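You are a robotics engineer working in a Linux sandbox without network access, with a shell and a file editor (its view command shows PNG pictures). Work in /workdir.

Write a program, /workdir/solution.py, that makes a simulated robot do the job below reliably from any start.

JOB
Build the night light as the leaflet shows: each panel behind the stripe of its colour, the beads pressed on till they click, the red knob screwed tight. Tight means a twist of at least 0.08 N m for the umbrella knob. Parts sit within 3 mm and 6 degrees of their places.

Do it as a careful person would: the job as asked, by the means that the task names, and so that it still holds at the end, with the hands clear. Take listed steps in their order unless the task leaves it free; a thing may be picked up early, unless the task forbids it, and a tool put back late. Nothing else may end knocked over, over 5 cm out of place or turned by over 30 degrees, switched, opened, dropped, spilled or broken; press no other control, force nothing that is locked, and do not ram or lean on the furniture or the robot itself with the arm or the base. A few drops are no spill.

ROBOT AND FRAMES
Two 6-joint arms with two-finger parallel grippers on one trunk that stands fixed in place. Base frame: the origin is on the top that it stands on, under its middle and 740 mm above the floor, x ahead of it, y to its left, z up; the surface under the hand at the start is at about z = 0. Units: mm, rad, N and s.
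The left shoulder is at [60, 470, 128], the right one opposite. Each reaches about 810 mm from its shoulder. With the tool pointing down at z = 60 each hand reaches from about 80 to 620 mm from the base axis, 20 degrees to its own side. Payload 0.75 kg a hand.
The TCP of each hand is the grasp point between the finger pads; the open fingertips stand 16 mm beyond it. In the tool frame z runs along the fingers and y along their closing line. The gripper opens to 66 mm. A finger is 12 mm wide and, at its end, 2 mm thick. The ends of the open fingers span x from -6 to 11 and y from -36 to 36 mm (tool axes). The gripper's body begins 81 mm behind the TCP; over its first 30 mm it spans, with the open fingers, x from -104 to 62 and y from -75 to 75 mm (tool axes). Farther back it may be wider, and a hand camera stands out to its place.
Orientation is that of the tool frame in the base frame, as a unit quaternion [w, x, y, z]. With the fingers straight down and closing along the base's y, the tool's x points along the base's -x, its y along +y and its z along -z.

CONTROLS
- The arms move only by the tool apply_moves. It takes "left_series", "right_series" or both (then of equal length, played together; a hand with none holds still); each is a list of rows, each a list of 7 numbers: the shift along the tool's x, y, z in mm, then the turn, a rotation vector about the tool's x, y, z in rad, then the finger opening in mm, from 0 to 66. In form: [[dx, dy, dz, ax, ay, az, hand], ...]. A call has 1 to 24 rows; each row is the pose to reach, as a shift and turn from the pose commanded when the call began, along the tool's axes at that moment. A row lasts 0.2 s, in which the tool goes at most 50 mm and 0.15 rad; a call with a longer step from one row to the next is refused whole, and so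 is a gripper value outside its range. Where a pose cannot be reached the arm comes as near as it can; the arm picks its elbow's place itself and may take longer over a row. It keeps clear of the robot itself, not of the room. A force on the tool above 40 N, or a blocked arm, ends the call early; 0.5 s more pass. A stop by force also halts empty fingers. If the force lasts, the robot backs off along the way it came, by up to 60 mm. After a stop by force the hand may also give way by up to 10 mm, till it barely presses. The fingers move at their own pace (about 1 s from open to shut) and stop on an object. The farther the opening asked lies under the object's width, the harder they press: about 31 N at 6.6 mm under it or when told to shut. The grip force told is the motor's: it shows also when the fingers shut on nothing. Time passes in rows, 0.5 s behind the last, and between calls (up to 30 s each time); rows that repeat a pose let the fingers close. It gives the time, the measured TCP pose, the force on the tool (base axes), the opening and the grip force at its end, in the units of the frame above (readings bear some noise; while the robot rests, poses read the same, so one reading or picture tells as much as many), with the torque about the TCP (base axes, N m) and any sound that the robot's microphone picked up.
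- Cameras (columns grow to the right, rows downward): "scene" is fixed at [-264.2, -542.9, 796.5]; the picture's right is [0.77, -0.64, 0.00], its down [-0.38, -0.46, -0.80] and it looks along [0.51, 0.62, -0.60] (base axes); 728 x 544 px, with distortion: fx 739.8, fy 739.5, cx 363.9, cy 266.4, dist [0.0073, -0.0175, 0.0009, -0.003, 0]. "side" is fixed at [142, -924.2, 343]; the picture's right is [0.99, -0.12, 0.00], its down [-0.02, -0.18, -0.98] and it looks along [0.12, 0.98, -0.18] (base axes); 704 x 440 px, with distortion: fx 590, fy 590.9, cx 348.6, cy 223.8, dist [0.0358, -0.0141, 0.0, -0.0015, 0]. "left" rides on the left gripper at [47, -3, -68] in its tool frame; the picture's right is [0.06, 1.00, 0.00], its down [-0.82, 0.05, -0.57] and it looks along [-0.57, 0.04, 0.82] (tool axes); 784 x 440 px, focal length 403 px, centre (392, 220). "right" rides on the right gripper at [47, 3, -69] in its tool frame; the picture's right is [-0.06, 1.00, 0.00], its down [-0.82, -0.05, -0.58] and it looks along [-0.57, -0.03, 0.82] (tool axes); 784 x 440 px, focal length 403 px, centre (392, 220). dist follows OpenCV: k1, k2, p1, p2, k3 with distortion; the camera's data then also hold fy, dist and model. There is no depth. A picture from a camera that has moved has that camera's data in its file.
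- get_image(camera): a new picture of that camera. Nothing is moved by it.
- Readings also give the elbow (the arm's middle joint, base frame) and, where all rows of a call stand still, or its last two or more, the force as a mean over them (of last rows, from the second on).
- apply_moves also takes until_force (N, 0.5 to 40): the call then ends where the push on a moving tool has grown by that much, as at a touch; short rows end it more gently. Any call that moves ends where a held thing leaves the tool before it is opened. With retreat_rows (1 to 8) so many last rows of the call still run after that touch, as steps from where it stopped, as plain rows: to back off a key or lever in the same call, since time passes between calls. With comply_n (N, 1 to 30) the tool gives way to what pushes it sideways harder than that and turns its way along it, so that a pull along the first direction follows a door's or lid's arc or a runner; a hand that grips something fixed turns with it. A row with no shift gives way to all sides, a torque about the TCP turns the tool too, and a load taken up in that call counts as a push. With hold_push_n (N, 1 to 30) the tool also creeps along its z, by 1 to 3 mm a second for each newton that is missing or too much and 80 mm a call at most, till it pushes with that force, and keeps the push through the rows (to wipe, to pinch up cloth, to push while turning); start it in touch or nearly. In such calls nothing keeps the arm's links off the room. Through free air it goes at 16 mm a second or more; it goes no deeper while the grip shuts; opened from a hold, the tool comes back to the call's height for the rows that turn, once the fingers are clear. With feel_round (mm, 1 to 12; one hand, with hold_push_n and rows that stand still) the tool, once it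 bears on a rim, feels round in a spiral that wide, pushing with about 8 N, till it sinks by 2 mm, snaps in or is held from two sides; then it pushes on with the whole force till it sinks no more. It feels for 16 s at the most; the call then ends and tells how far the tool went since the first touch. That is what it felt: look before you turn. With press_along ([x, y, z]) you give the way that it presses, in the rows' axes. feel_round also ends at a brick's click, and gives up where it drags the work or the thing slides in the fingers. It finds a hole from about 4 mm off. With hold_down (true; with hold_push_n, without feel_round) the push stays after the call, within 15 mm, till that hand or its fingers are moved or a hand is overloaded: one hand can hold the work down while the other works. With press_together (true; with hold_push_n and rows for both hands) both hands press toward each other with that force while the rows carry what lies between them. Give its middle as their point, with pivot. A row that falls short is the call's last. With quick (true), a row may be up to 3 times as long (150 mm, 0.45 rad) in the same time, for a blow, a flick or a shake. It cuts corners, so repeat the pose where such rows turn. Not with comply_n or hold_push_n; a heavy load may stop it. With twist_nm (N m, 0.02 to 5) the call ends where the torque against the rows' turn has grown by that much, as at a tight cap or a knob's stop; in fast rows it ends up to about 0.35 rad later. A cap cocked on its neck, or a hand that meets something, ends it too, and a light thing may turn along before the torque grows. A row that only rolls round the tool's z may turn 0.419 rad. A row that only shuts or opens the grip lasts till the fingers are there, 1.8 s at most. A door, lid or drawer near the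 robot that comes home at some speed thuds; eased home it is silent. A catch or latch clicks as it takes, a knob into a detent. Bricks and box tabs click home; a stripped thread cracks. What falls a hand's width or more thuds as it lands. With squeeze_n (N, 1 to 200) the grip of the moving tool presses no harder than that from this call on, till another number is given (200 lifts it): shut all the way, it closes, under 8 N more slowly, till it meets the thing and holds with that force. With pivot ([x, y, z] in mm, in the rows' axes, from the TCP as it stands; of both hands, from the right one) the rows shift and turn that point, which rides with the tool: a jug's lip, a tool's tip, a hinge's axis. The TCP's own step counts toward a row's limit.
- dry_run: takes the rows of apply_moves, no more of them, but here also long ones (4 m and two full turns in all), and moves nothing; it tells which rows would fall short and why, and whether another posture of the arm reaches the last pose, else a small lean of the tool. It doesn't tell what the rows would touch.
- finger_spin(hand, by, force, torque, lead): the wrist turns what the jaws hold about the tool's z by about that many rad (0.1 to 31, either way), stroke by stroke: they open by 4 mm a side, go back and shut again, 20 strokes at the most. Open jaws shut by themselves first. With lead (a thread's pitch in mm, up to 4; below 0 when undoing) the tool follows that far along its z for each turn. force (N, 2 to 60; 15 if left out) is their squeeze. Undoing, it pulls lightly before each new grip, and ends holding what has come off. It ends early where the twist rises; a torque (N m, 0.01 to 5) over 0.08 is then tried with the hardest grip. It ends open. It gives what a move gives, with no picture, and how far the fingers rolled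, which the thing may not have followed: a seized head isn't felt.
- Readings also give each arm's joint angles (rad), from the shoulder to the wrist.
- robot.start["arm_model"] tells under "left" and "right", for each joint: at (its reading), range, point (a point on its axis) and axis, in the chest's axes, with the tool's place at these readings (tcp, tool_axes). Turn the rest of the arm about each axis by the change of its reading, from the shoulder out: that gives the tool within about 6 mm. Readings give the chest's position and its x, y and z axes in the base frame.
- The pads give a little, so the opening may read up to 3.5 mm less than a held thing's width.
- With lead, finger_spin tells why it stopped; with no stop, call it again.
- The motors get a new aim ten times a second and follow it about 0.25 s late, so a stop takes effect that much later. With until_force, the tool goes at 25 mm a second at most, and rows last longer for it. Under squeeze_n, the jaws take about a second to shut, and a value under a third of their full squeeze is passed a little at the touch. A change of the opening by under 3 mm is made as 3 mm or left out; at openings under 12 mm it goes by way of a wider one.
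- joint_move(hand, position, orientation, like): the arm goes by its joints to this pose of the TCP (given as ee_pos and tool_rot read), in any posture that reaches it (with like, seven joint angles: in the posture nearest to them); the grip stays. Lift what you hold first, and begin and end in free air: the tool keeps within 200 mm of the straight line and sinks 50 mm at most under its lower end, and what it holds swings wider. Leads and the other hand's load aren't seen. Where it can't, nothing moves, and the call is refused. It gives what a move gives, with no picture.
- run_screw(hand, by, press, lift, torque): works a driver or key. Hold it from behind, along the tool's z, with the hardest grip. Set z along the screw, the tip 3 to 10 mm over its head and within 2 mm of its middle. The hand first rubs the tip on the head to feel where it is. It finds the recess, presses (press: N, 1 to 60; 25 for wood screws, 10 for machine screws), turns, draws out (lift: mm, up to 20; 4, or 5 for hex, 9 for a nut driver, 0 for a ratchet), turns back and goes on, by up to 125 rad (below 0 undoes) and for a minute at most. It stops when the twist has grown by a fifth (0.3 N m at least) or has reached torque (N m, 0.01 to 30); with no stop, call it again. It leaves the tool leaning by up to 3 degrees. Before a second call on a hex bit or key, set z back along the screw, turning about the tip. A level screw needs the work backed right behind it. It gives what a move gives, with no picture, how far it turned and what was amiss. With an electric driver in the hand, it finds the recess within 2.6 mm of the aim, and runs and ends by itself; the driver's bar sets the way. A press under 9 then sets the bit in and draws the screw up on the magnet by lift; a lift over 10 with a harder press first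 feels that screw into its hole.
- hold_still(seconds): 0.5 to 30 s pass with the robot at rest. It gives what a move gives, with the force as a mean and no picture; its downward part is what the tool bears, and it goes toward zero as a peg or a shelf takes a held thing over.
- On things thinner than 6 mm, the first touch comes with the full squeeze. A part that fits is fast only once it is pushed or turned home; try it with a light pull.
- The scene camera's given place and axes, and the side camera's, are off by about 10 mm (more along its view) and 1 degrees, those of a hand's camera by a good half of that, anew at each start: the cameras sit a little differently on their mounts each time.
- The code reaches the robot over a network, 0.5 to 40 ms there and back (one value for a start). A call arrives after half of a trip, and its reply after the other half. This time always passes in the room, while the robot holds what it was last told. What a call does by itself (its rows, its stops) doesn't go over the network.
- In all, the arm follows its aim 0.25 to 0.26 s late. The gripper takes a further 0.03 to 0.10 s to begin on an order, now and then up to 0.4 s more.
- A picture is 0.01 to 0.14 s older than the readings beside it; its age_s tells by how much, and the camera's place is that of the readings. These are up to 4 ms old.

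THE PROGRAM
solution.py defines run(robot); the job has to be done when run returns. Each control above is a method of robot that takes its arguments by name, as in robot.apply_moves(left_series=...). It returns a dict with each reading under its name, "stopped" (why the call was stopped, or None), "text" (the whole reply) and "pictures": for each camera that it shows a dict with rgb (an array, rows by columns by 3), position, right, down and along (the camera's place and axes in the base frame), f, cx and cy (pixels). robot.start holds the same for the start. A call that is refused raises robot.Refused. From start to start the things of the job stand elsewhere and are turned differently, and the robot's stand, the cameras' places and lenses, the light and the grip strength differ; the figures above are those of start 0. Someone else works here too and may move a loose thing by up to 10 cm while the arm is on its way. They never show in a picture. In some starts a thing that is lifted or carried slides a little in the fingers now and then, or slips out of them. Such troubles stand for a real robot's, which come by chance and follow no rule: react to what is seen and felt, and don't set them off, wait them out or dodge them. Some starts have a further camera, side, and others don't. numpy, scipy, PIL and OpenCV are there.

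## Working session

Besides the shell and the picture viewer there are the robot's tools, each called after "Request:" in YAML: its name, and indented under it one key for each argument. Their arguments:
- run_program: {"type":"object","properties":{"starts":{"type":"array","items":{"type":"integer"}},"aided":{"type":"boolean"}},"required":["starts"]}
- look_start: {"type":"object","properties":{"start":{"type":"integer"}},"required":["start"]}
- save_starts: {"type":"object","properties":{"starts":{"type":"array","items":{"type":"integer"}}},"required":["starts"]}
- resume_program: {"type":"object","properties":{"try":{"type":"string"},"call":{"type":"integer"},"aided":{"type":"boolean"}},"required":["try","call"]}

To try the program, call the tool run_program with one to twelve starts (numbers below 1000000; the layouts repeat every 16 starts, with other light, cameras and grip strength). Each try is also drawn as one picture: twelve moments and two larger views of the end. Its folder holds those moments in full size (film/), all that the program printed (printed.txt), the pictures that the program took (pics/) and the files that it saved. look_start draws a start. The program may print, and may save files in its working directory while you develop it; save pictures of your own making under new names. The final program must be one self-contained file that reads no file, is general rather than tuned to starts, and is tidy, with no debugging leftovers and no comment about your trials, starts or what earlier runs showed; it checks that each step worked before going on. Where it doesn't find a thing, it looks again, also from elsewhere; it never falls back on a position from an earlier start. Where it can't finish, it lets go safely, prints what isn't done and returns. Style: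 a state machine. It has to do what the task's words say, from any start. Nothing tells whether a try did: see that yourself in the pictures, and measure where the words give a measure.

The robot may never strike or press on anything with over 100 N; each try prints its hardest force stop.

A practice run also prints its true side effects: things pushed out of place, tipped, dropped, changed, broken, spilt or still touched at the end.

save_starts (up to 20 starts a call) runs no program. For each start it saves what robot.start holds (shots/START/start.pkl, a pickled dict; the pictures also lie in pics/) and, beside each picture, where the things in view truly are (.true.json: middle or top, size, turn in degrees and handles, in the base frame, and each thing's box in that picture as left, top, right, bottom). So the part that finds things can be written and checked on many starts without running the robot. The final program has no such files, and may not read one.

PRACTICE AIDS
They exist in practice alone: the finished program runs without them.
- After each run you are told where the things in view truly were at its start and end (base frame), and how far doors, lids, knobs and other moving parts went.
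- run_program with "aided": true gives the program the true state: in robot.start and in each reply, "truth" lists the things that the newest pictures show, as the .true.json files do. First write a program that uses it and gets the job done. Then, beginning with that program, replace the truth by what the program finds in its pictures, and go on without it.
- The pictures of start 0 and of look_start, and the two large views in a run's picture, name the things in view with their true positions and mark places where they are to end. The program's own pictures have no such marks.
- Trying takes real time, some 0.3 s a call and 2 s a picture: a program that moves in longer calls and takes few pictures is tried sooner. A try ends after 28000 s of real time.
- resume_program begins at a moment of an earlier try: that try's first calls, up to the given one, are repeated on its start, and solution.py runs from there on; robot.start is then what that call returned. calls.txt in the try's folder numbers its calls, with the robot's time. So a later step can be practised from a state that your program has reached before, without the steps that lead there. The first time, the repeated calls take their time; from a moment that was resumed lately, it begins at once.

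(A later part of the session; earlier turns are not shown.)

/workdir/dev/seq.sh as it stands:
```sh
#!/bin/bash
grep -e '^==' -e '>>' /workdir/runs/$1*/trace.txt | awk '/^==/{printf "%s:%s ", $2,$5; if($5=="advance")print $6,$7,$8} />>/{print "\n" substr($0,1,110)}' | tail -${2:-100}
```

Request:
run_program:
  starts: [46,47,51,52,53,54,55,56,57,58,59,60]

```text
start 46: the program ran to its end; ended at 855 s after 540 calls; force stops 0; side effects: none; picture: runs/024_start46/film.png
truly, at the start (base frame, mm): battery light middle [164.0, 52.0, 21.0], turned 84.0 degrees; corner post middle [222.0, 315.0, 64.0], turned -90.0 degrees; corner post middle [274.0, 315.0, 64.0], turned -90.0 degrees; corner post middle [326.0, 315.0, 64.0], turned -90.0 degrees; corner post middle [378.0, 315.0, 64.0], turned -90.0 degrees; side panel middle [321.0, 410.0, 48.0], turned -90.0 degrees; side panel middle [237.0, 410.0, 48.0], turned -90.0 degrees; side panel middle [363.0, 410.0, 48.0], turned -90.0 degrees; side panel middle [279.0, 410.0, 48.0], turned -90.0 degrees; roof plate middle [337.0, -57.0, 15.0], turned -115.0 degrees; cap bead middle [133.0, 271.0, 9.0], turned -143.0 degrees; cap bead middle [178.0, 335.0, 9.0], turned -163.0 degrees; cap bead middle [189.0, 254.0, 9.0], turned -43.0 degrees; cap bead middle [263.0, 66.0, 9.0], turned -108.0 degrees; umbrella knob middle [101.0, 82.0, 18.0], turned 8.0 degrees; night light base middle [300.0, 185.0, 9.0], turned -90.0 degrees
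truly, at the end (base frame, mm): battery light middle [300.0, 185.0, 26.0], turned 112.0 degrees; corner post middle [343.0, 226.0, 66.0], turned -91.0 degrees; corner post middle [259.0, 228.0, 66.0], turned -91.0 degrees; corner post middle [257.0, 143.0, 66.0], turned -90.0 degrees; corner post middle [341.0, 142.0, 66.0], turned -90.0 degrees; side panel middle [342.0, 184.0, 63.0], turned -92.0 degrees; side panel middle [301.0, 227.0, 63.0], turned -2.0 degrees; side panel middle [299.0, 143.0, 63.0], turned -1.0 degrees; side panel middle [258.0, 187.0, 63.0], turned -92.0 degrees; roof plate middle [300.0, 185.0, 123.0], turned -91.0 degrees; cap bead middle [343.0, 226.0, 123.0], turned -114.0 degrees; cap bead middle [257.0, 143.0, 123.0], turned -179.0 degrees; cap bead middle [341.0, 142.0, 123.0], turned -57.0 degrees; cap bead middle [259.0, 228.0, 123.0], turned -94.0 degrees; umbrella knob middle [300.0, 185.0, 147.0], turned 74.0 degrees; paint case middle [310.0, -445.0, 26.0], turned -90.0 degrees
The night light is built.
left 0 calls 540 sim 855.4 real 1403

start 47: the program ran to its end; ended at 855 s after 556 calls; force stops 0; side effects: none; picture: runs/024_start47/film.png
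truly, at the start (base frame, mm): battery light middle [131.0, 175.0, 21.0], turned -53.0 degrees; corner post middle [222.0, 315.0, 64.0], turned -90.0 degrees; corner post middle [274.0, 315.0, 64.0], turned -90.0 degrees; corner post middle [326.0, 315.0, 64.0], turned -90.0 degrees; corner post middle [378.0, 315.0, 64.0], turned -90.0 degrees; side panel middle [321.0, 410.0, 48.0], turned -90.0 degrees; side panel middle [237.0, 410.0, 48.0], turned -90.0 degrees; side panel middle [363.0, 410.0, 48.0], turned -90.0 degrees; side panel middle [279.0, 410.0, 48.0], turned -90.0 degrees; roof plate middle [365.0, -27.0, 15.0], turned 67.0 degrees; cap bead middle [158.0, 304.0, 9.0], turned -77.0 degrees; cap bead middle [186.0, 249.0, 9.0], turned -109.0 degrees; cap bead middle [202.0, 165.0, 9.0], turned -96.0 degrees; cap bead middle [263.0, 81.0, 9.0], turned 7.0 degrees; umbrella knob middle [193.0, 65.0, 18.0], turned 151.0 degrees; paint case middle [310.0, -445.0, 26.0], turned -90.0 degrees
truly, at the end (base frame, mm): battery light middle [300.0, 186.0, 26.0], turned -24.0 degrees; corner post middle [343.0, 226.0, 66.0], turned -91.0 degrees; corner post middle [259.0, 228.0, 66.0], turned -91.0 degrees; corner post middle [257.0, 144.0, 66.0], turned -91.0 degrees; corner post middle [341.0, 142.0, 66.0], turned -91.0 degrees; side panel middle [342.0, 184.0, 63.0], turned -92.0 degrees; side panel middle [301.0, 227.0, 63.0], turned -2.0 degrees; side panel middle [299.0, 143.0, 63.0], turned -2.0 degrees; side panel middle [258.0, 186.0, 63.0], turned -92.0 degrees; roof plate middle [300.0, 185.0, 123.0], turned 89.0 degrees; cap bead middle [343.0, 226.0, 123.0], turned -48.0 degrees; cap bead middle [259.0, 228.0, 123.0], turned -35.0 degrees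; cap bead middle [341.0, 142.0, 123.0], turned -96.0 degrees; cap bead middle [257.0, 144.0, 123.0], turned 21.0 degrees; umbrella knob middle [300.0, 185.0, 147.0], turned -167.0 degrees; paint case middle [310.0, -445.0, 26.0], turned -90.0 degrees
yellow panel, take: the part has shifted in the fingers
The night light is built.
left 0 calls 556 sim 855.1 real 1452

start 51: the program ran to its end; ended at 838 s after 531 calls; force stops 0; side effects: none; picture: runs/024_start51/film.png
truly, at the start (base frame, mm): battery light middle [137.0, 156.0, 21.0], turned -86.0 degrees; corner post middle [222.0, 315.0, 64.0], turned -90.0 degrees; corner post middle [274.0, 315.0, 64.0], turned -90.0 degrees; corner post middle [326.0, 315.0, 64.0], turned -90.0 degrees; corner post middle [378.0, 315.0, 64.0], turned -90.0 degrees; side panel middle [321.0, 410.0, 48.0], turned -90.0 degrees; side panel middle [237.0, 410.0, 48.0], turned -90.0 degrees; side panel middle [363.0, 410.0, 48.0], turned -90.0 degrees; side panel middle [279.0, 410.0, 48.0], turned -90.0 degrees; roof plate middle [360.0, -39.0, 15.0], turned -38.0 degrees; cap bead middle [138.0, 293.0, 9.0], turned 159.0 degrees; cap bead middle [176.0, 253.0, 9.0], turned -82.0 degrees; cap bead middle [183.0, 148.0, 9.0], turned -63.0 degrees; cap bead middle [184.0, 105.0, 9.0], turned -95.0 degrees; umbrella knob middle [223.0, 37.0, 18.0], turned -109.0 degrees; paint case middle [310.0, -445.0, 26.0], turned -90.0 degrees
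truly, at the end (base frame, mm): battery light middle [300.0, 186.0, 26.0], turned -58.0 degrees; corner post middle [343.0, 226.0, 66.0], turned -91.0 degrees; corner post middle [259.0, 228.0, 66.0], turned -90.0 degrees; corner post middle [257.0, 144.0, 66.0], turned -91.0 degrees; corner post middle [341.0, 142.0, 66.0], turned -91.0 degrees; side panel middle [342.0, 184.0, 63.0], turned 88.0 degrees; side panel middle [301.0, 227.0, 63.0], turned -2.0 degrees; side panel middle [299.0, 143.0, 63.0], turned -2.0 degrees; side panel middle [258.0, 186.0, 63.0], turned -92.0 degrees; roof plate middle [300.0, 185.0, 123.0], turned -2.0 degrees; cap bead middle [343.0, 226.0, 123.0], turned -172.0 degrees; cap bead middle [257.0, 144.0, 123.0], turned 1.0 degrees; cap bead middle [341.0, 142.0, 123.0], turned -4.0 degrees; cap bead middle [259.0, 228.0, 123.0], turned -35.0 degrees; umbrella knob middle [300.0, 185.0, 147.0], turned -92.0 degrees; paint case middle [310.0, -445.0, 26.0], turned -90.0 degrees
The night light is built.
left 0 calls 531 sim 838.2 real 1326

start 52: the program ran to its end; ended at 892 s after 601 calls; force stops 0; side effects: none; picture: runs/024_start52/film.png
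truly, at the start (base frame, mm): battery light middle [107.0, 82.0, 21.0], turned -42.0 degrees; corner post middle [222.0, 315.0, 64.0], turned -90.0 degrees; corner post middle [274.0, 315.0, 64.0], turned -90.0 degrees; corner post middle [326.0, 315.0, 64.0], turned -90.0 degrees; corner post middle [378.0, 315.0, 64.0], turned -90.0 degrees; side panel middle [321.0, 410.0, 48.0], turned -90.0 degrees; side panel middle [237.0, 410.0, 48.0], turned -90.0 degrees; side panel middle [363.0, 410.0, 48.0], turned -90.0 degrees; side panel middle [279.0, 410.0, 48.0], turned -90.0 degrees; roof plate middle [355.0, -53.0, 15.0], turned -103.0 degrees; cap bead middle [162.0, 251.0, 9.0], turned -113.0 degrees; cap bead middle [152.0, 144.0, 9.0], turned 88.0 degrees; cap bead middle [293.0, 78.0, 9.0], turned -87.0 degrees; cap bead middle [177.0, 61.0, 9.0], turned -84.0 degrees; umbrella knob middle [208.0, 6.0, 18.0], turned -100.0 degrees; night light base middle [300.0, 185.0, 9.0], turned -90.0 degrees
truly, at the end (base frame, mm): battery light middle [300.0, 185.0, 26.0], turned -60.0 degrees; corner post middle [343.0, 226.0, 66.0], turned -91.0 degrees; corner post middle [259.0, 228.0, 66.0], turned -91.0 degrees; corner post middle [257.0, 144.0, 66.0], turned -91.0 degrees; corner post middle [341.0, 142.0, 66.0], turned -90.0 degrees; side panel middle [342.0, 184.0, 63.0], turned 88.0 degrees; side panel middle [300.0, 227.0, 63.0], turned -2.0 degrees; side panel middle [298.0, 143.0, 63.0], turned -2.0 degrees; side panel middle [258.0, 186.0, 63.0], turned -92.0 degrees; roof plate middle [299.0, 185.0, 123.0], turned -91.0 degrees; cap bead middle [257.0, 144.0, 123.0], turned -40.0 degrees; cap bead middle [343.0, 226.0, 123.0], turned 117.0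 degrees; cap bead middle [341.0, 142.0, 123.0], turned -87.0 degrees; cap bead middle [259.0, 228.0, 123.0], turned -70.0 degrees; umbrella knob middle [299.0, 185.0, 147.0], turned -76.0 degrees; paint case middle [310.0, -445.0, 26.0], turned -90.0 degrees
The night light is built.
left 0 calls 601 sim 892.4 real 1451

start 53: the program ran to its end; ended at 759 s after 547 calls; force stops 0; side effects: none; picture: runs/024_start53/film.png
truly, at the start (base frame, mm): battery light middle [142.0, 75.0, 21.0], turned -85.0 degrees; corner post middle [222.0, 315.0, 64.0], turned -90.0 degrees; corner post middle [274.0, 315.0, 64.0], turned -90.0 degrees; corner post middle [326.0, 315.0, 64.0], turned -90.0 degrees; corner post middle [378.0, 315.0, 64.0], turned -90.0 degrees; side panel middle [321.0, 410.0, 48.0], turned -90.0 degrees; side panel middle [237.0, 410.0, 48.0], turned -90.0 degrees; side panel middle [363.0, 410.0, 48.0], turned -90.0 degrees; side panel middle [279.0, 410.0, 48.0], turned -90.0 degrees; roof plate middle [476.0, -53.0, 15.0], turned -103.0 degrees; cap bead middle [138.0, 249.0, 9.0], turned -83.0 degrees; cap bead middle [177.0, 236.0, 9.0], turned -61.0 degrees; cap bead middle [148.0, 165.0, 9.0], turned 156.0 degrees; cap bead middle [268.0, 71.0, 9.0], turned -82.0 degrees; umbrella knob middle [225.0, -12.0, 18.0], turned 126.0 degrees; paint case middle [310.0, -445.0, 26.0], turned -90.0 degrees
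truly, at the end (base frame, mm): battery light middle [301.0, 184.0, 26.0], turned -54.0 degrees; corner post middle [343.0, 227.0, 66.0], turned -90.0 degrees; corner post middle [259.0, 227.0, 66.0], turned -90.0 degrees; corner post middle [258.0, 143.0, 66.0], turned -90.0 degrees; corner post middle [342.0, 142.0, 66.0], turned -90.0 degrees; side panel middle [342.0, 185.0, 63.0], turned 89.0 degrees; side panel middle [301.0, 227.0, 63.0], turned 180.0 degrees; side panel middle [300.0, 142.0, 63.0], turned 0.0 degrees; side panel middle [258.0, 186.0, 63.0], turned -90.0 degrees; roof plate middle [301.0, 185.0, 123.0], turned -90.0 degrees; cap bead middle [259.0, 228.0, 123.0], turned -23.0 degrees; cap bead middle [258.0, 142.0, 123.0], turned 13.0 degrees; cap bead middle [343.0, 227.0, 123.0], turned -172.0 degrees; cap bead middle [342.0, 142.0, 123.0], turned -68.0 degrees; umbrella knob middle [301.0, 185.0, 147.0], turned 149.0 degrees; paint case middle [310.0, -445.0, 26.0], turned -90.0 degrees
The night light is built.
left 0 calls 547 sim 758.9 real 1263

start 54: the program ran to its end; ended at 779 s after 523 calls; force stops 0; side effects: none; picture: runs/024_start54/film.png
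truly, at the start (base frame, mm): battery light middle [135.0, 112.0, 21.0], turned -79.0 degrees; corner post middle [222.0, 315.0, 64.0], turned -90.0 degrees; corner post middle [274.0, 315.0, 64.0], turned -90.0 degrees; corner post middle [326.0, 315.0, 64.0], turned -90.0 degrees; corner post middle [378.0, 315.0, 64.0], turned -90.0 degrees; side panel middle [321.0, 410.0, 48.0], turned -90.0 degrees; side panel middle [237.0, 410.0, 48.0], turned -90.0 degrees; side panel middle [363.0, 410.0, 48.0], turned -90.0 degrees; side panel middle [279.0, 410.0, 48.0], turned -90.0 degrees; roof plate middle [313.0, -85.0, 15.0], turned -80.0 degrees; cap bead middle [139.0, 195.0, 9.0], turned 108.0 degrees; cap bead middle [157.0, 231.0, 9.0], turned 12.0 degrees; cap bead middle [294.0, 48.0, 9.0], turned -105.0 degrees; cap bead middle [205.0, 39.0, 9.0], turned -70.0 degrees; umbrella knob middle [144.0, 32.0, 18.0], turned 157.0 degrees; paint case middle [310.0, -445.0, 26.0], turned -90.0 degrees
truly, at the end (base frame, mm): battery light middle [300.0, 185.0, 26.0], turned -49.0 degrees; corner post middle [343.0, 226.0, 66.0], turned -91.0 degrees; corner post middle [259.0, 228.0, 66.0], turned -90.0 degrees; corner post middle [257.0, 144.0, 66.0], turned -91.0 degrees; corner post middle [341.0, 142.0, 66.0], turned -91.0 degrees; side panel middle [300.0, 227.0, 63.0], turned 178.0 degrees; side panel middle [298.0, 143.0, 63.0], turned -2.0 degrees; side panel middle [258.0, 186.0, 63.0], turned 88.0 degrees; roof plate middle [300.0, 185.0, 123.0], turned -92.0 degrees; cap bead middle [343.0, 226.0, 123.0], turned 136.0 degrees; cap bead middle [341.0, 142.0, 123.0], turned 86.0 degrees; cap bead middle [257.0, 144.0, 123.0], turned -106.0 degrees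; cap bead middle [259.0, 228.0, 123.0], turned -55.0 degrees; umbrella knob middle [300.0, 185.0, 147.0], turned -168.0 degrees; paint case middle [310.0, -445.0, 26.0], turned -90.0 degrees; night light base middle [300.0, 185.0, 9.0], turned -91.0 degrees
The night light is built.
left 0 calls 523 sim 779.3 real 1263

start 55: the program ran to its end; ended at 916 s after 543 calls; force stops 0; side effects: none; picture: runs/024_start55/film.png
truly, at the start (base frame, mm): battery light middle [125.0, 131.0, 21.0], turned -89.0 degrees; corner post middle [222.0, 315.0, 64.0], turned -90.0 degrees; corner post middle [274.0, 315.0, 64.0], turned -90.0 degrees; corner post middle [326.0, 315.0, 64.0], turned -90.0 degrees; corner post middle [378.0, 315.0, 64.0], turned -90.0 degrees; side panel middle [321.0, 410.0, 48.0], turned -90.0 degrees; side panel middle [237.0, 410.0, 48.0], turned -90.0 degrees; side panel middle [363.0, 410.0, 48.0], turned -90.0 degrees; side panel middle [279.0, 410.0, 48.0], turned -90.0 degrees; roof plate middle [446.0, -35.0, 15.0], turned -154.0 degrees; cap bead middle [188.0, 392.0, 9.0], turned 152.0 degrees; cap bead middle [149.0, 198.0, 9.0], turned -128.0 degrees; cap bead middle [159.0, 254.0, 9.0], turned -93.0 degrees; cap bead middle [268.0, 15.0, 9.0], turned -110.0 degrees; umbrella knob middle [130.0, 54.0, 18.0], turned -81.0 degrees; paint case middle [310.0, -445.0, 26.0], turned -90.0 degrees
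truly, at the end (base frame, mm): battery light middle [300.0, 186.0, 26.0], turned -59.0 degrees; corner post middle [343.0, 226.0, 66.0], turned -91.0 degrees; corner post middle [259.0, 228.0, 66.0], turned -91.0 degrees; corner post middle [257.0, 144.0, 66.0], turned -91.0 degrees; corner post middle [341.0, 142.0, 66.0], turned -90.0 degrees; side panel middle [342.0, 184.0, 63.0], turned 88.0 degrees; side panel middle [302.0, 227.0, 63.0], turned -2.0 degrees; side panel middle [300.0, 143.0, 63.0], turned -1.0 degrees; side panel middle [258.0, 186.0, 63.0], turned 88.0 degrees; roof plate middle [300.0, 185.0, 123.0], turned 178.0 degrees; cap bead middle [341.0, 142.0, 123.0], turned 17.0 degrees; cap bead middle [259.0, 228.0, 123.0], turned -98.0 degrees; cap bead middle [257.0, 144.0, 123.0], turned -80.0 degrees; cap bead middle [343.0, 226.0, 123.0], turned -80.0 degrees; umbrella knob middle [300.0, 185.0, 147.0], turned -62.0 degrees; paint case middle [310.0, -445.0, 26.0], turned -90.0 degrees
bead, take: the part is not between the fingers
The night light is built.
left 0 calls 543 sim 915.8 real 1387

start 56: the program ran to its end; ended at 836 s after 570 calls; force stops 0; side effects: none; picture: runs/024_start56/film.png
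truly, at the start (base frame, mm): battery light middle [153.0, 63.0, 21.0], turned -114.0 degrees; corner post middle [222.0, 315.0, 64.0], turned -90.0 degrees; corner post middle [274.0, 315.0, 64.0], turned -90.0 degrees; corner post middle [326.0, 315.0, 64.0], turned -90.0 degrees; corner post middle [378.0, 315.0, 64.0], turned -90.0 degrees; side panel middle [321.0, 410.0, 48.0], turned -90.0 degrees; side panel middle [237.0, 410.0, 48.0], turned -90.0 degrees; side panel middle [363.0, 410.0, 48.0], turned -90.0 degrees; side panel middle [279.0, 410.0, 48.0], turned -90.0 degrees; roof plate middle [470.0, -54.0, 15.0], turned -176.0 degrees; cap bead middle [86.0, 279.0, 9.0], turned 115.0 degrees; cap bead middle [162.0, 242.0, 9.0], turned -73.0 degrees; cap bead middle [162.0, 176.0, 9.0], turned -123.0 degrees; cap bead middle [263.0, 10.0, 9.0], turned 86.0 degrees; umbrella knob middle [217.0, -48.0, 18.0], turned -70.0 degrees; paint case middle [310.0, -445.0, 26.0], turned -90.0 degrees
truly, at the end (base frame, mm): battery light middle [300.0, 185.0, 26.0], turned -84.0 degrees; corner post middle [343.0, 226.0, 66.0], turned -89.0 degrees; corner post middle [258.0, 227.0, 66.0], turned -90.0 degrees; corner post middle [257.0, 144.0, 66.0], turned -91.0 degrees; corner post middle [341.0, 142.0, 66.0], turned -91.0 degrees; side panel middle [342.0, 183.0, 63.0], turned 89.0 degrees; side panel middle [301.0, 227.0, 63.0], turned -1.0 degrees; side panel middle [299.0, 143.0, 63.0], turned -1.0 degrees; side panel middle [258.0, 186.0, 63.0], turned -91.0 degrees; roof plate middle [300.0, 184.0, 123.0], turned 179.0 degrees; cap bead middle [258.0, 228.0, 123.0], turned 144.0 degrees; cap bead middle [257.0, 144.0, 123.0], turned 1.0 degrees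; cap bead middle [341.0, 142.0, 123.0], turned -87.0 degrees; cap bead middle [343.0, 226.0, 123.0], turned 116.0 degrees; umbrella knob middle [300.0, 184.0, 147.0], turned -46.0 degrees; paint case middle [310.0, -445.0, 26.0], turned -90.0 degrees
pink panel, bring: the part has shifted in the fingers
The night light is built.
left 0 calls 570 sim 836.5 real 1357

start 57: the program ran to its end; ended at 744 s after 527 calls; force stops 0; side effects: none; picture: runs/024_start57/film.png
truly, at the start (base frame, mm): battery light middle [232.0, 54.0, 21.0], turned -83.0 degrees; corner post middle [222.0, 315.0, 64.0], turned -90.0 degrees; corner post middle [274.0, 315.0, 64.0], turned -90.0 degrees; corner post middle [326.0, 315.0, 64.0], turned -90.0 degrees; corner post middle [378.0, 315.0, 64.0], turned -90.0 degrees; side panel middle [321.0, 410.0, 48.0], turned -90.0 degrees; side panel middle [237.0, 410.0, 48.0], turned -90.0 degrees; side panel middle [363.0, 410.0, 48.0], turned -90.0 degrees; side panel middle [279.0, 410.0, 48.0], turned -90.0 degrees; roof plate middle [376.0, -70.0, 15.0], turned 37.0 degrees; cap bead middle [110.0, 193.0, 9.0], turned 155.0 degrees; cap bead middle [167.0, 225.0, 9.0], turned -86.0 degrees; cap bead middle [198.0, 262.0, 9.0], turned -104.0 degrees; cap bead middle [185.0, 110.0, 9.0], turned -64.0 degrees; umbrella knob middle [141.0, 42.0, 18.0], turned -126.0 degrees; paint case middle [310.0, -445.0, 26.0], turned -90.0 degrees
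truly, at the end (base frame, mm): battery light middle [299.0, 186.0, 26.0], turned -53.0 degrees; corner post middle [341.0, 227.0, 66.0], turned -90.0 degrees; corner post middle [257.0, 228.0, 66.0], turned -90.0 degrees; corner post middle [257.0, 143.0, 66.0], turned -89.0 degrees; corner post middle [341.0, 143.0, 66.0], turned -90.0 degrees; side panel middle [341.0, 185.0, 63.0], turned -91.0 degrees; side panel middle [298.0, 143.0, 63.0], turned -1.0 degrees; side panel middle [257.0, 186.0, 63.0], turned -91.0 degrees; roof plate middle [299.0, 185.0, 123.0], turned 90.0 degrees; cap bead middle [341.0, 227.0, 123.0], turned -175.0 degrees; cap bead middle [257.0, 228.0, 123.0], turned -12.0 degrees; cap bead middle [341.0, 143.0, 123.0], turned -105.0 degrees; cap bead middle [257.0, 143.0, 123.0], turned -19.0 degrees; umbrella knob middle [299.0, 185.0, 147.0], turned -106.0 degrees; paint case middle [310.0, -445.0, 26.0], turned -90.0 degrees; leaflet middle [619.0, -465.0, 133.0], turned -90.0 degrees
The night light is built.
left 0 calls 527 sim 744.2 real 1292

start 58: the program ran to its end; ended at 967 s after 604 calls; force stops 0; side effects: none; picture: runs/024_start58/film.png
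truly, at the start (base frame, mm): battery light middle [124.0, 168.0, 21.0], turned -108.0 degrees; corner post middle [222.0, 315.0, 64.0], turned -90.0 degrees; corner post middle [274.0, 315.0, 64.0], turned -90.0 degrees; corner post middle [326.0, 315.0, 64.0], turned -90.0 degrees; corner post middle [378.0, 315.0, 64.0], turned -90.0 degrees; side panel middle [321.0, 410.0, 48.0], turned -90.0 degrees; side panel middle [237.0, 410.0, 48.0], turned -90.0 degrees; side panel middle [363.0, 410.0, 48.0], turned -90.0 degrees; side panel middle [279.0, 410.0, 48.0], turned -90.0 degrees; roof plate middle [360.0, -44.0, 15.0], turned -160.0 degrees; cap bead middle [115.0, 260.0, 9.0], turned -126.0 degrees; cap bead middle [173.0, 252.0, 9.0], turned -101.0 degrees; cap bead middle [137.0, 222.0, 9.0], turned 76.0 degrees; cap bead middle [170.0, 90.0, 9.0], turned -79.0 degrees; umbrella knob middle [211.0, -13.0, 18.0], turned -95.0 degrees; paint case middle [310.0, -445.0, 26.0], turned -90.0 degrees
truly, at the end (base frame, mm): battery light middle [300.0, 185.0, 26.0], turned -81.0 degrees; corner post middle [343.0, 226.0, 66.0], turned -91.0 degrees; corner post middle [259.0, 228.0, 66.0], turned -91.0 degrees; corner post middle [257.0, 144.0, 66.0], turned -91.0 degrees; corner post middle [341.0, 142.0, 66.0], turned -91.0 degrees; side panel middle [342.0, 184.0, 63.0], turned 88.0 degrees; side panel middle [302.0, 227.0, 63.0], turned -2.0 degrees; side panel middle [299.0, 143.0, 63.0], turned 178.0 degrees; side panel middle [258.0, 185.0, 63.0], turned 88.0 degrees; roof plate middle [300.0, 185.0, 123.0], turned 178.0 degrees; cap bead middle [343.0, 226.0, 123.0], turned -97.0 degrees; cap bead middle [257.0, 144.0, 123.0], turned -28.0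 degrees; cap bead middle [341.0, 142.0, 123.0], turned 43.0 degrees; cap bead middle [259.0, 228.0, 123.0], turned -35.0 degrees; umbrella knob middle [300.0, 185.0, 147.0], turned -60.0 degrees; paint case middle [310.0, -445.0, 26.0], turned -90.0 degrees
green panel, insert: the part has shifted in the fingers
yellow panel, bring: the part has shifted in the fingers
yellow panel, insert: the part has shifted in the fingers
yellow panel, recover: the part has shifted in the fingers
The night light is built.
left 0 calls 604 sim 967.1 real 1497

start 59: the program ran to its end; ended at 810 s after 549 calls; force stops 0; side effects: none; picture: runs/024_start59/film.png
truly, at the start (base frame, mm): battery light middle [137.0, 110.0, 21.0], turned -60.0 degrees; corner post middle [222.0, 315.0, 64.0], turned -90.0 degrees; corner post middle [274.0, 315.0, 64.0], turned -90.0 degrees; corner post middle [326.0, 315.0, 64.0], turned -90.0 degrees; corner post middle [378.0, 315.0, 64.0], turned -90.0 degrees; side panel middle [321.0, 410.0, 48.0], turned -90.0 degrees; side panel middle [237.0, 410.0, 48.0], turned -90.0 degrees; side panel middle [363.0, 410.0, 48.0], turned -90.0 degrees; side panel middle [279.0, 410.0, 48.0], turned -90.0 degrees; roof plate middle [345.0, -11.0, 15.0], turned -16.0 degrees; cap bead middle [156.0, 245.0, 9.0], turned -54.0 degrees; cap bead middle [196.0, 246.0, 9.0], turned -70.0 degrees; cap bead middle [153.0, 181.0, 9.0], turned 96.0 degrees; cap bead middle [208.0, 81.0, 9.0], turned -88.0 degrees; umbrella knob middle [226.0, 28.0, 18.0], turned -80.0 degrees; paint case middle [310.0, -445.0, 26.0], turned -90.0 degrees
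truly, at the end (base frame, mm): battery light middle [301.0, 185.0, 26.0], turned -14.0 degrees; corner post middle [343.0, 227.0, 66.0], turned -91.0 degrees; corner post middle [259.0, 228.0, 66.0], turned -91.0 degrees; corner post middle [258.0, 144.0, 66.0], turned -91.0 degrees; corner post middle [342.0, 143.0, 66.0], turned -91.0 degrees; side panel middle [342.0, 185.0, 63.0], turned 89.0 degrees; side panel middle [302.0, 227.0, 63.0], turned 179.0 degrees; side panel middle [300.0, 143.0, 63.0], turned -1.0 degrees; side panel middle [258.0, 187.0, 63.0], turned -91.0 degrees; roof plate middle [301.0, 185.0, 123.0], turned -1.0 degrees; cap bead middle [259.0, 228.0, 123.0], turned -41.0 degrees; cap bead middle [257.0, 144.0, 123.0], turned -72.0 degrees; cap bead middle [343.0, 227.0, 123.0], turned 126.0 degrees; cap bead middle [342.0, 143.0, 123.0], turned -104.0 degrees; umbrella knob middle [301.0, 185.0, 147.0], turned -61.0 degrees; paint case middle [310.0, -445.0, 26.0], turned -90.0 degrees
bead, insert: the part has shifted in the fingers
The night light is built.
left 0 calls 549 sim 810.4 real 1316

start 60: the program ran to its end; ended at 809 s after 530 calls; force stops 0; side effects: none; picture: runs/024_start60/film.png
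truly, at the start (base frame, mm): battery light middle [130.0, 139.0, 21.0], turned -65.0 degrees; corner post middle [222.0, 315.0, 64.0], turned -90.0 degrees; corner post middle [274.0, 315.0, 64.0], turned -90.0 degrees; corner post middle [326.0, 315.0, 64.0], turned -90.0 degrees; corner post middle [378.0, 315.0, 64.0], turned -90.0 degrees; side panel middle [321.0, 410.0, 48.0], turned -90.0 degrees; side panel middle [237.0, 410.0, 48.0], turned -90.0 degrees; side panel middle [363.0, 410.0, 48.0], turned -90.0 degrees; side panel middle [279.0, 410.0, 48.0], turned -90.0 degrees; roof plate middle [348.0, -31.0, 15.0], turned -23.0 degrees; cap bead middle [124.0, 215.0, 9.0], turned -75.0 degrees; cap bead middle [197.0, 207.0, 9.0], turned -105.0 degrees; cap bead middle [189.0, 73.0, 9.0], turned -101.0 degrees; cap bead middle [217.0, 25.0, 9.0], turned -102.0 degrees; umbrella knob middle [155.0, -12.0, 18.0], turned -116.0 degrees; paint case middle [310.0, -445.0, 26.0], turned -90.0 degrees
truly, at the end (base frame, mm): battery light middle [300.0, 186.0, 26.0], turned -35.0 degrees; corner post middle [343.0, 226.0, 66.0], turned -91.0 degrees; corner post middle [259.0, 228.0, 66.0], turned -91.0 degrees; corner post middle [257.0, 144.0, 66.0], turned -91.0 degrees; corner post middle [341.0, 142.0, 66.0], turned -91.0 degrees; side panel middle [342.0, 184.0, 63.0], turned -92.0 degrees; side panel middle [301.0, 227.0, 63.0], turned -2.0 degrees; side panel middle [299.0, 143.0, 63.0], turned 178.0 degrees; side panel middle [258.0, 186.0, 63.0], turned -92.0 degrees; roof plate middle [300.0, 185.0, 123.0], turned -2.0 degrees; cap bead middle [259.0, 228.0, 123.0], turned -48.0 degrees; cap bead middle [341.0, 142.0, 123.0], turned -122.0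 degrees; cap bead middle [257.0, 144.0, 123.0], turned -87.0 degrees; cap bead middle [343.0, 226.0, 123.0], turned -73.0 degrees; umbrella knob middle [300.0, 185.0, 147.0], turned -93.0 degrees; paint case middle [310.0, -445.0, 26.0], turned -90.0 degrees
The night light is built.
left 0 calls 530 sim 809.3 real 1295
```

```bash
cd /workdir && mkdir -p keep && cp -r src keep/src_024 && dev/seq.sh 024_start55 | tail -8 | cut -c1-400; dev/seq.sh 024_start58 | grep -n "" | sed -n 5,22p | cut -c1-300; dev/seq.sh 024_start59 | tail -9 | cut -c1-300; for r in runs/024_*; do echo $r $(grep -c "seek" $r/trace.txt) $(grep -E "^== " $r/trace.txt | awk '{if(p=="approach"&&$5!="take")printf "%s:%s>%s ",$2,$6,$5; p=$5}'); done
```

```text
387:recover 388:choose 388:approach 391:take 399:bring 402:line_up 405:insert 414:inspect 415:press 424:advance bead 1 
424:choose 424:approach 427:take 435:bring 438:line_up 441:insert 450:inspect 451:press 459:advance bead 2 
459:choose 459:seek 462:choose 462:approach 466:take 474:bring 477:line_up 480:insert 489:inspect 490:press 497:advance bead 3 
497:choose 497:approach 500:take 508:bring 511:line_up 517:insert 521:screw 523:regrip 526:screw 528:regrip 531:screw 533:regrip 536:screw 540:advance knob 0 
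540:finish 
  >> The night light is built.

  >> left 0 calls 543 sim 915.8 real 1387
5:155:choose 155:approach 158:take 166:bring 169:line_up 172:insert 181:inspect 182:advance post 3 
6:182:choose 182:approach 185:take 193:bring 197:line_up 209:insert 224:inspect 225:advance blue panel 0
7:225:choose 225:approach 228:take 236:bring 239:line_up 251:insert 
8:  >> green panel, insert: the part has shifted in the fingers
9:255:recover 258:bring 261:line_up 264:insert 277:inspect 278:advance green panel 1
10:278:choose 278:approach 281:take 289:bring 
11:  >> yellow panel, bring: the part has shifted in the fingers
12:293:recover 296:bring 299:line_up 311:insert 
13:  >> yellow panel, insert: the part has shifted in the fingers
14:315:recover 
15:  >> yellow panel, recover: the part has shifted in the fingers
16:318:recover 321:bring 324:line_up 327:insert 342:inspect 343:advance yellow panel 2
17:343:choose 343:approach 346:take 354:bring 357:line_up 360:insert 373:inspect 374:advance pink panel 3
18:374:choose 374:approach 377:take 385:bring 391:line_up 394:insert 403:inspect 404:advance roof 0 
19:404:choose 404:approach 407:take 415:bring 418:line_up 421:insert 430:inspect 431:press 439:advance bead 0 
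20:439:choose 439:approach 442:choose 442:approach 445:take 453:bring 456:line_up 459:insert 468:inspect 469:press 477:advance bead 1 
21:477:choose 477:approach 480:take 488:bring 491:line_up 497:insert 506:inspect 507:press 514:advance bead 2 
22:514:choose 514:seek 517:choose 517:approach 520:take 528:bring 531:line_up 534:insert 543:inspect 544:press 552:advance bead 3 
414:choose 414:approach 417:take 425:bring 428:line_up 431:insert 436:line_up 442:insert 
  >> bead, insert: the part has shifted in the fingers
448:recover 451:bring 454:line_up 457:insert 466:inspect 467:press 475:advance bead 2 
475:choose 475:approach 478:take 486:bring 489:line_up 492:insert 501:inspect 502:press 509:advance bead 3 
509:choose 509:approach 512:take 520:bring 523:line_up 526:insert 530:screw 532:regrip 535:screw 537:regrip 543:screw 547:advance knob 0 
547:finish 
  >> The night light is built.

  >> left 0 calls 549 sim 810.4 real 1316
runs/024_start46 1
runs/024_start47 1
runs/024_start51 0
runs/024_start52 2 341:roof>choose
runs/024_start53 0
runs/024_start54 0 313:roof>choose
runs/024_start55 1
runs/024_start56 0 447:bead>choose
runs/024_start57 1
runs/024_start58 1 442:bead>choose
runs/024_start59 0
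runs/024_start60 0
```

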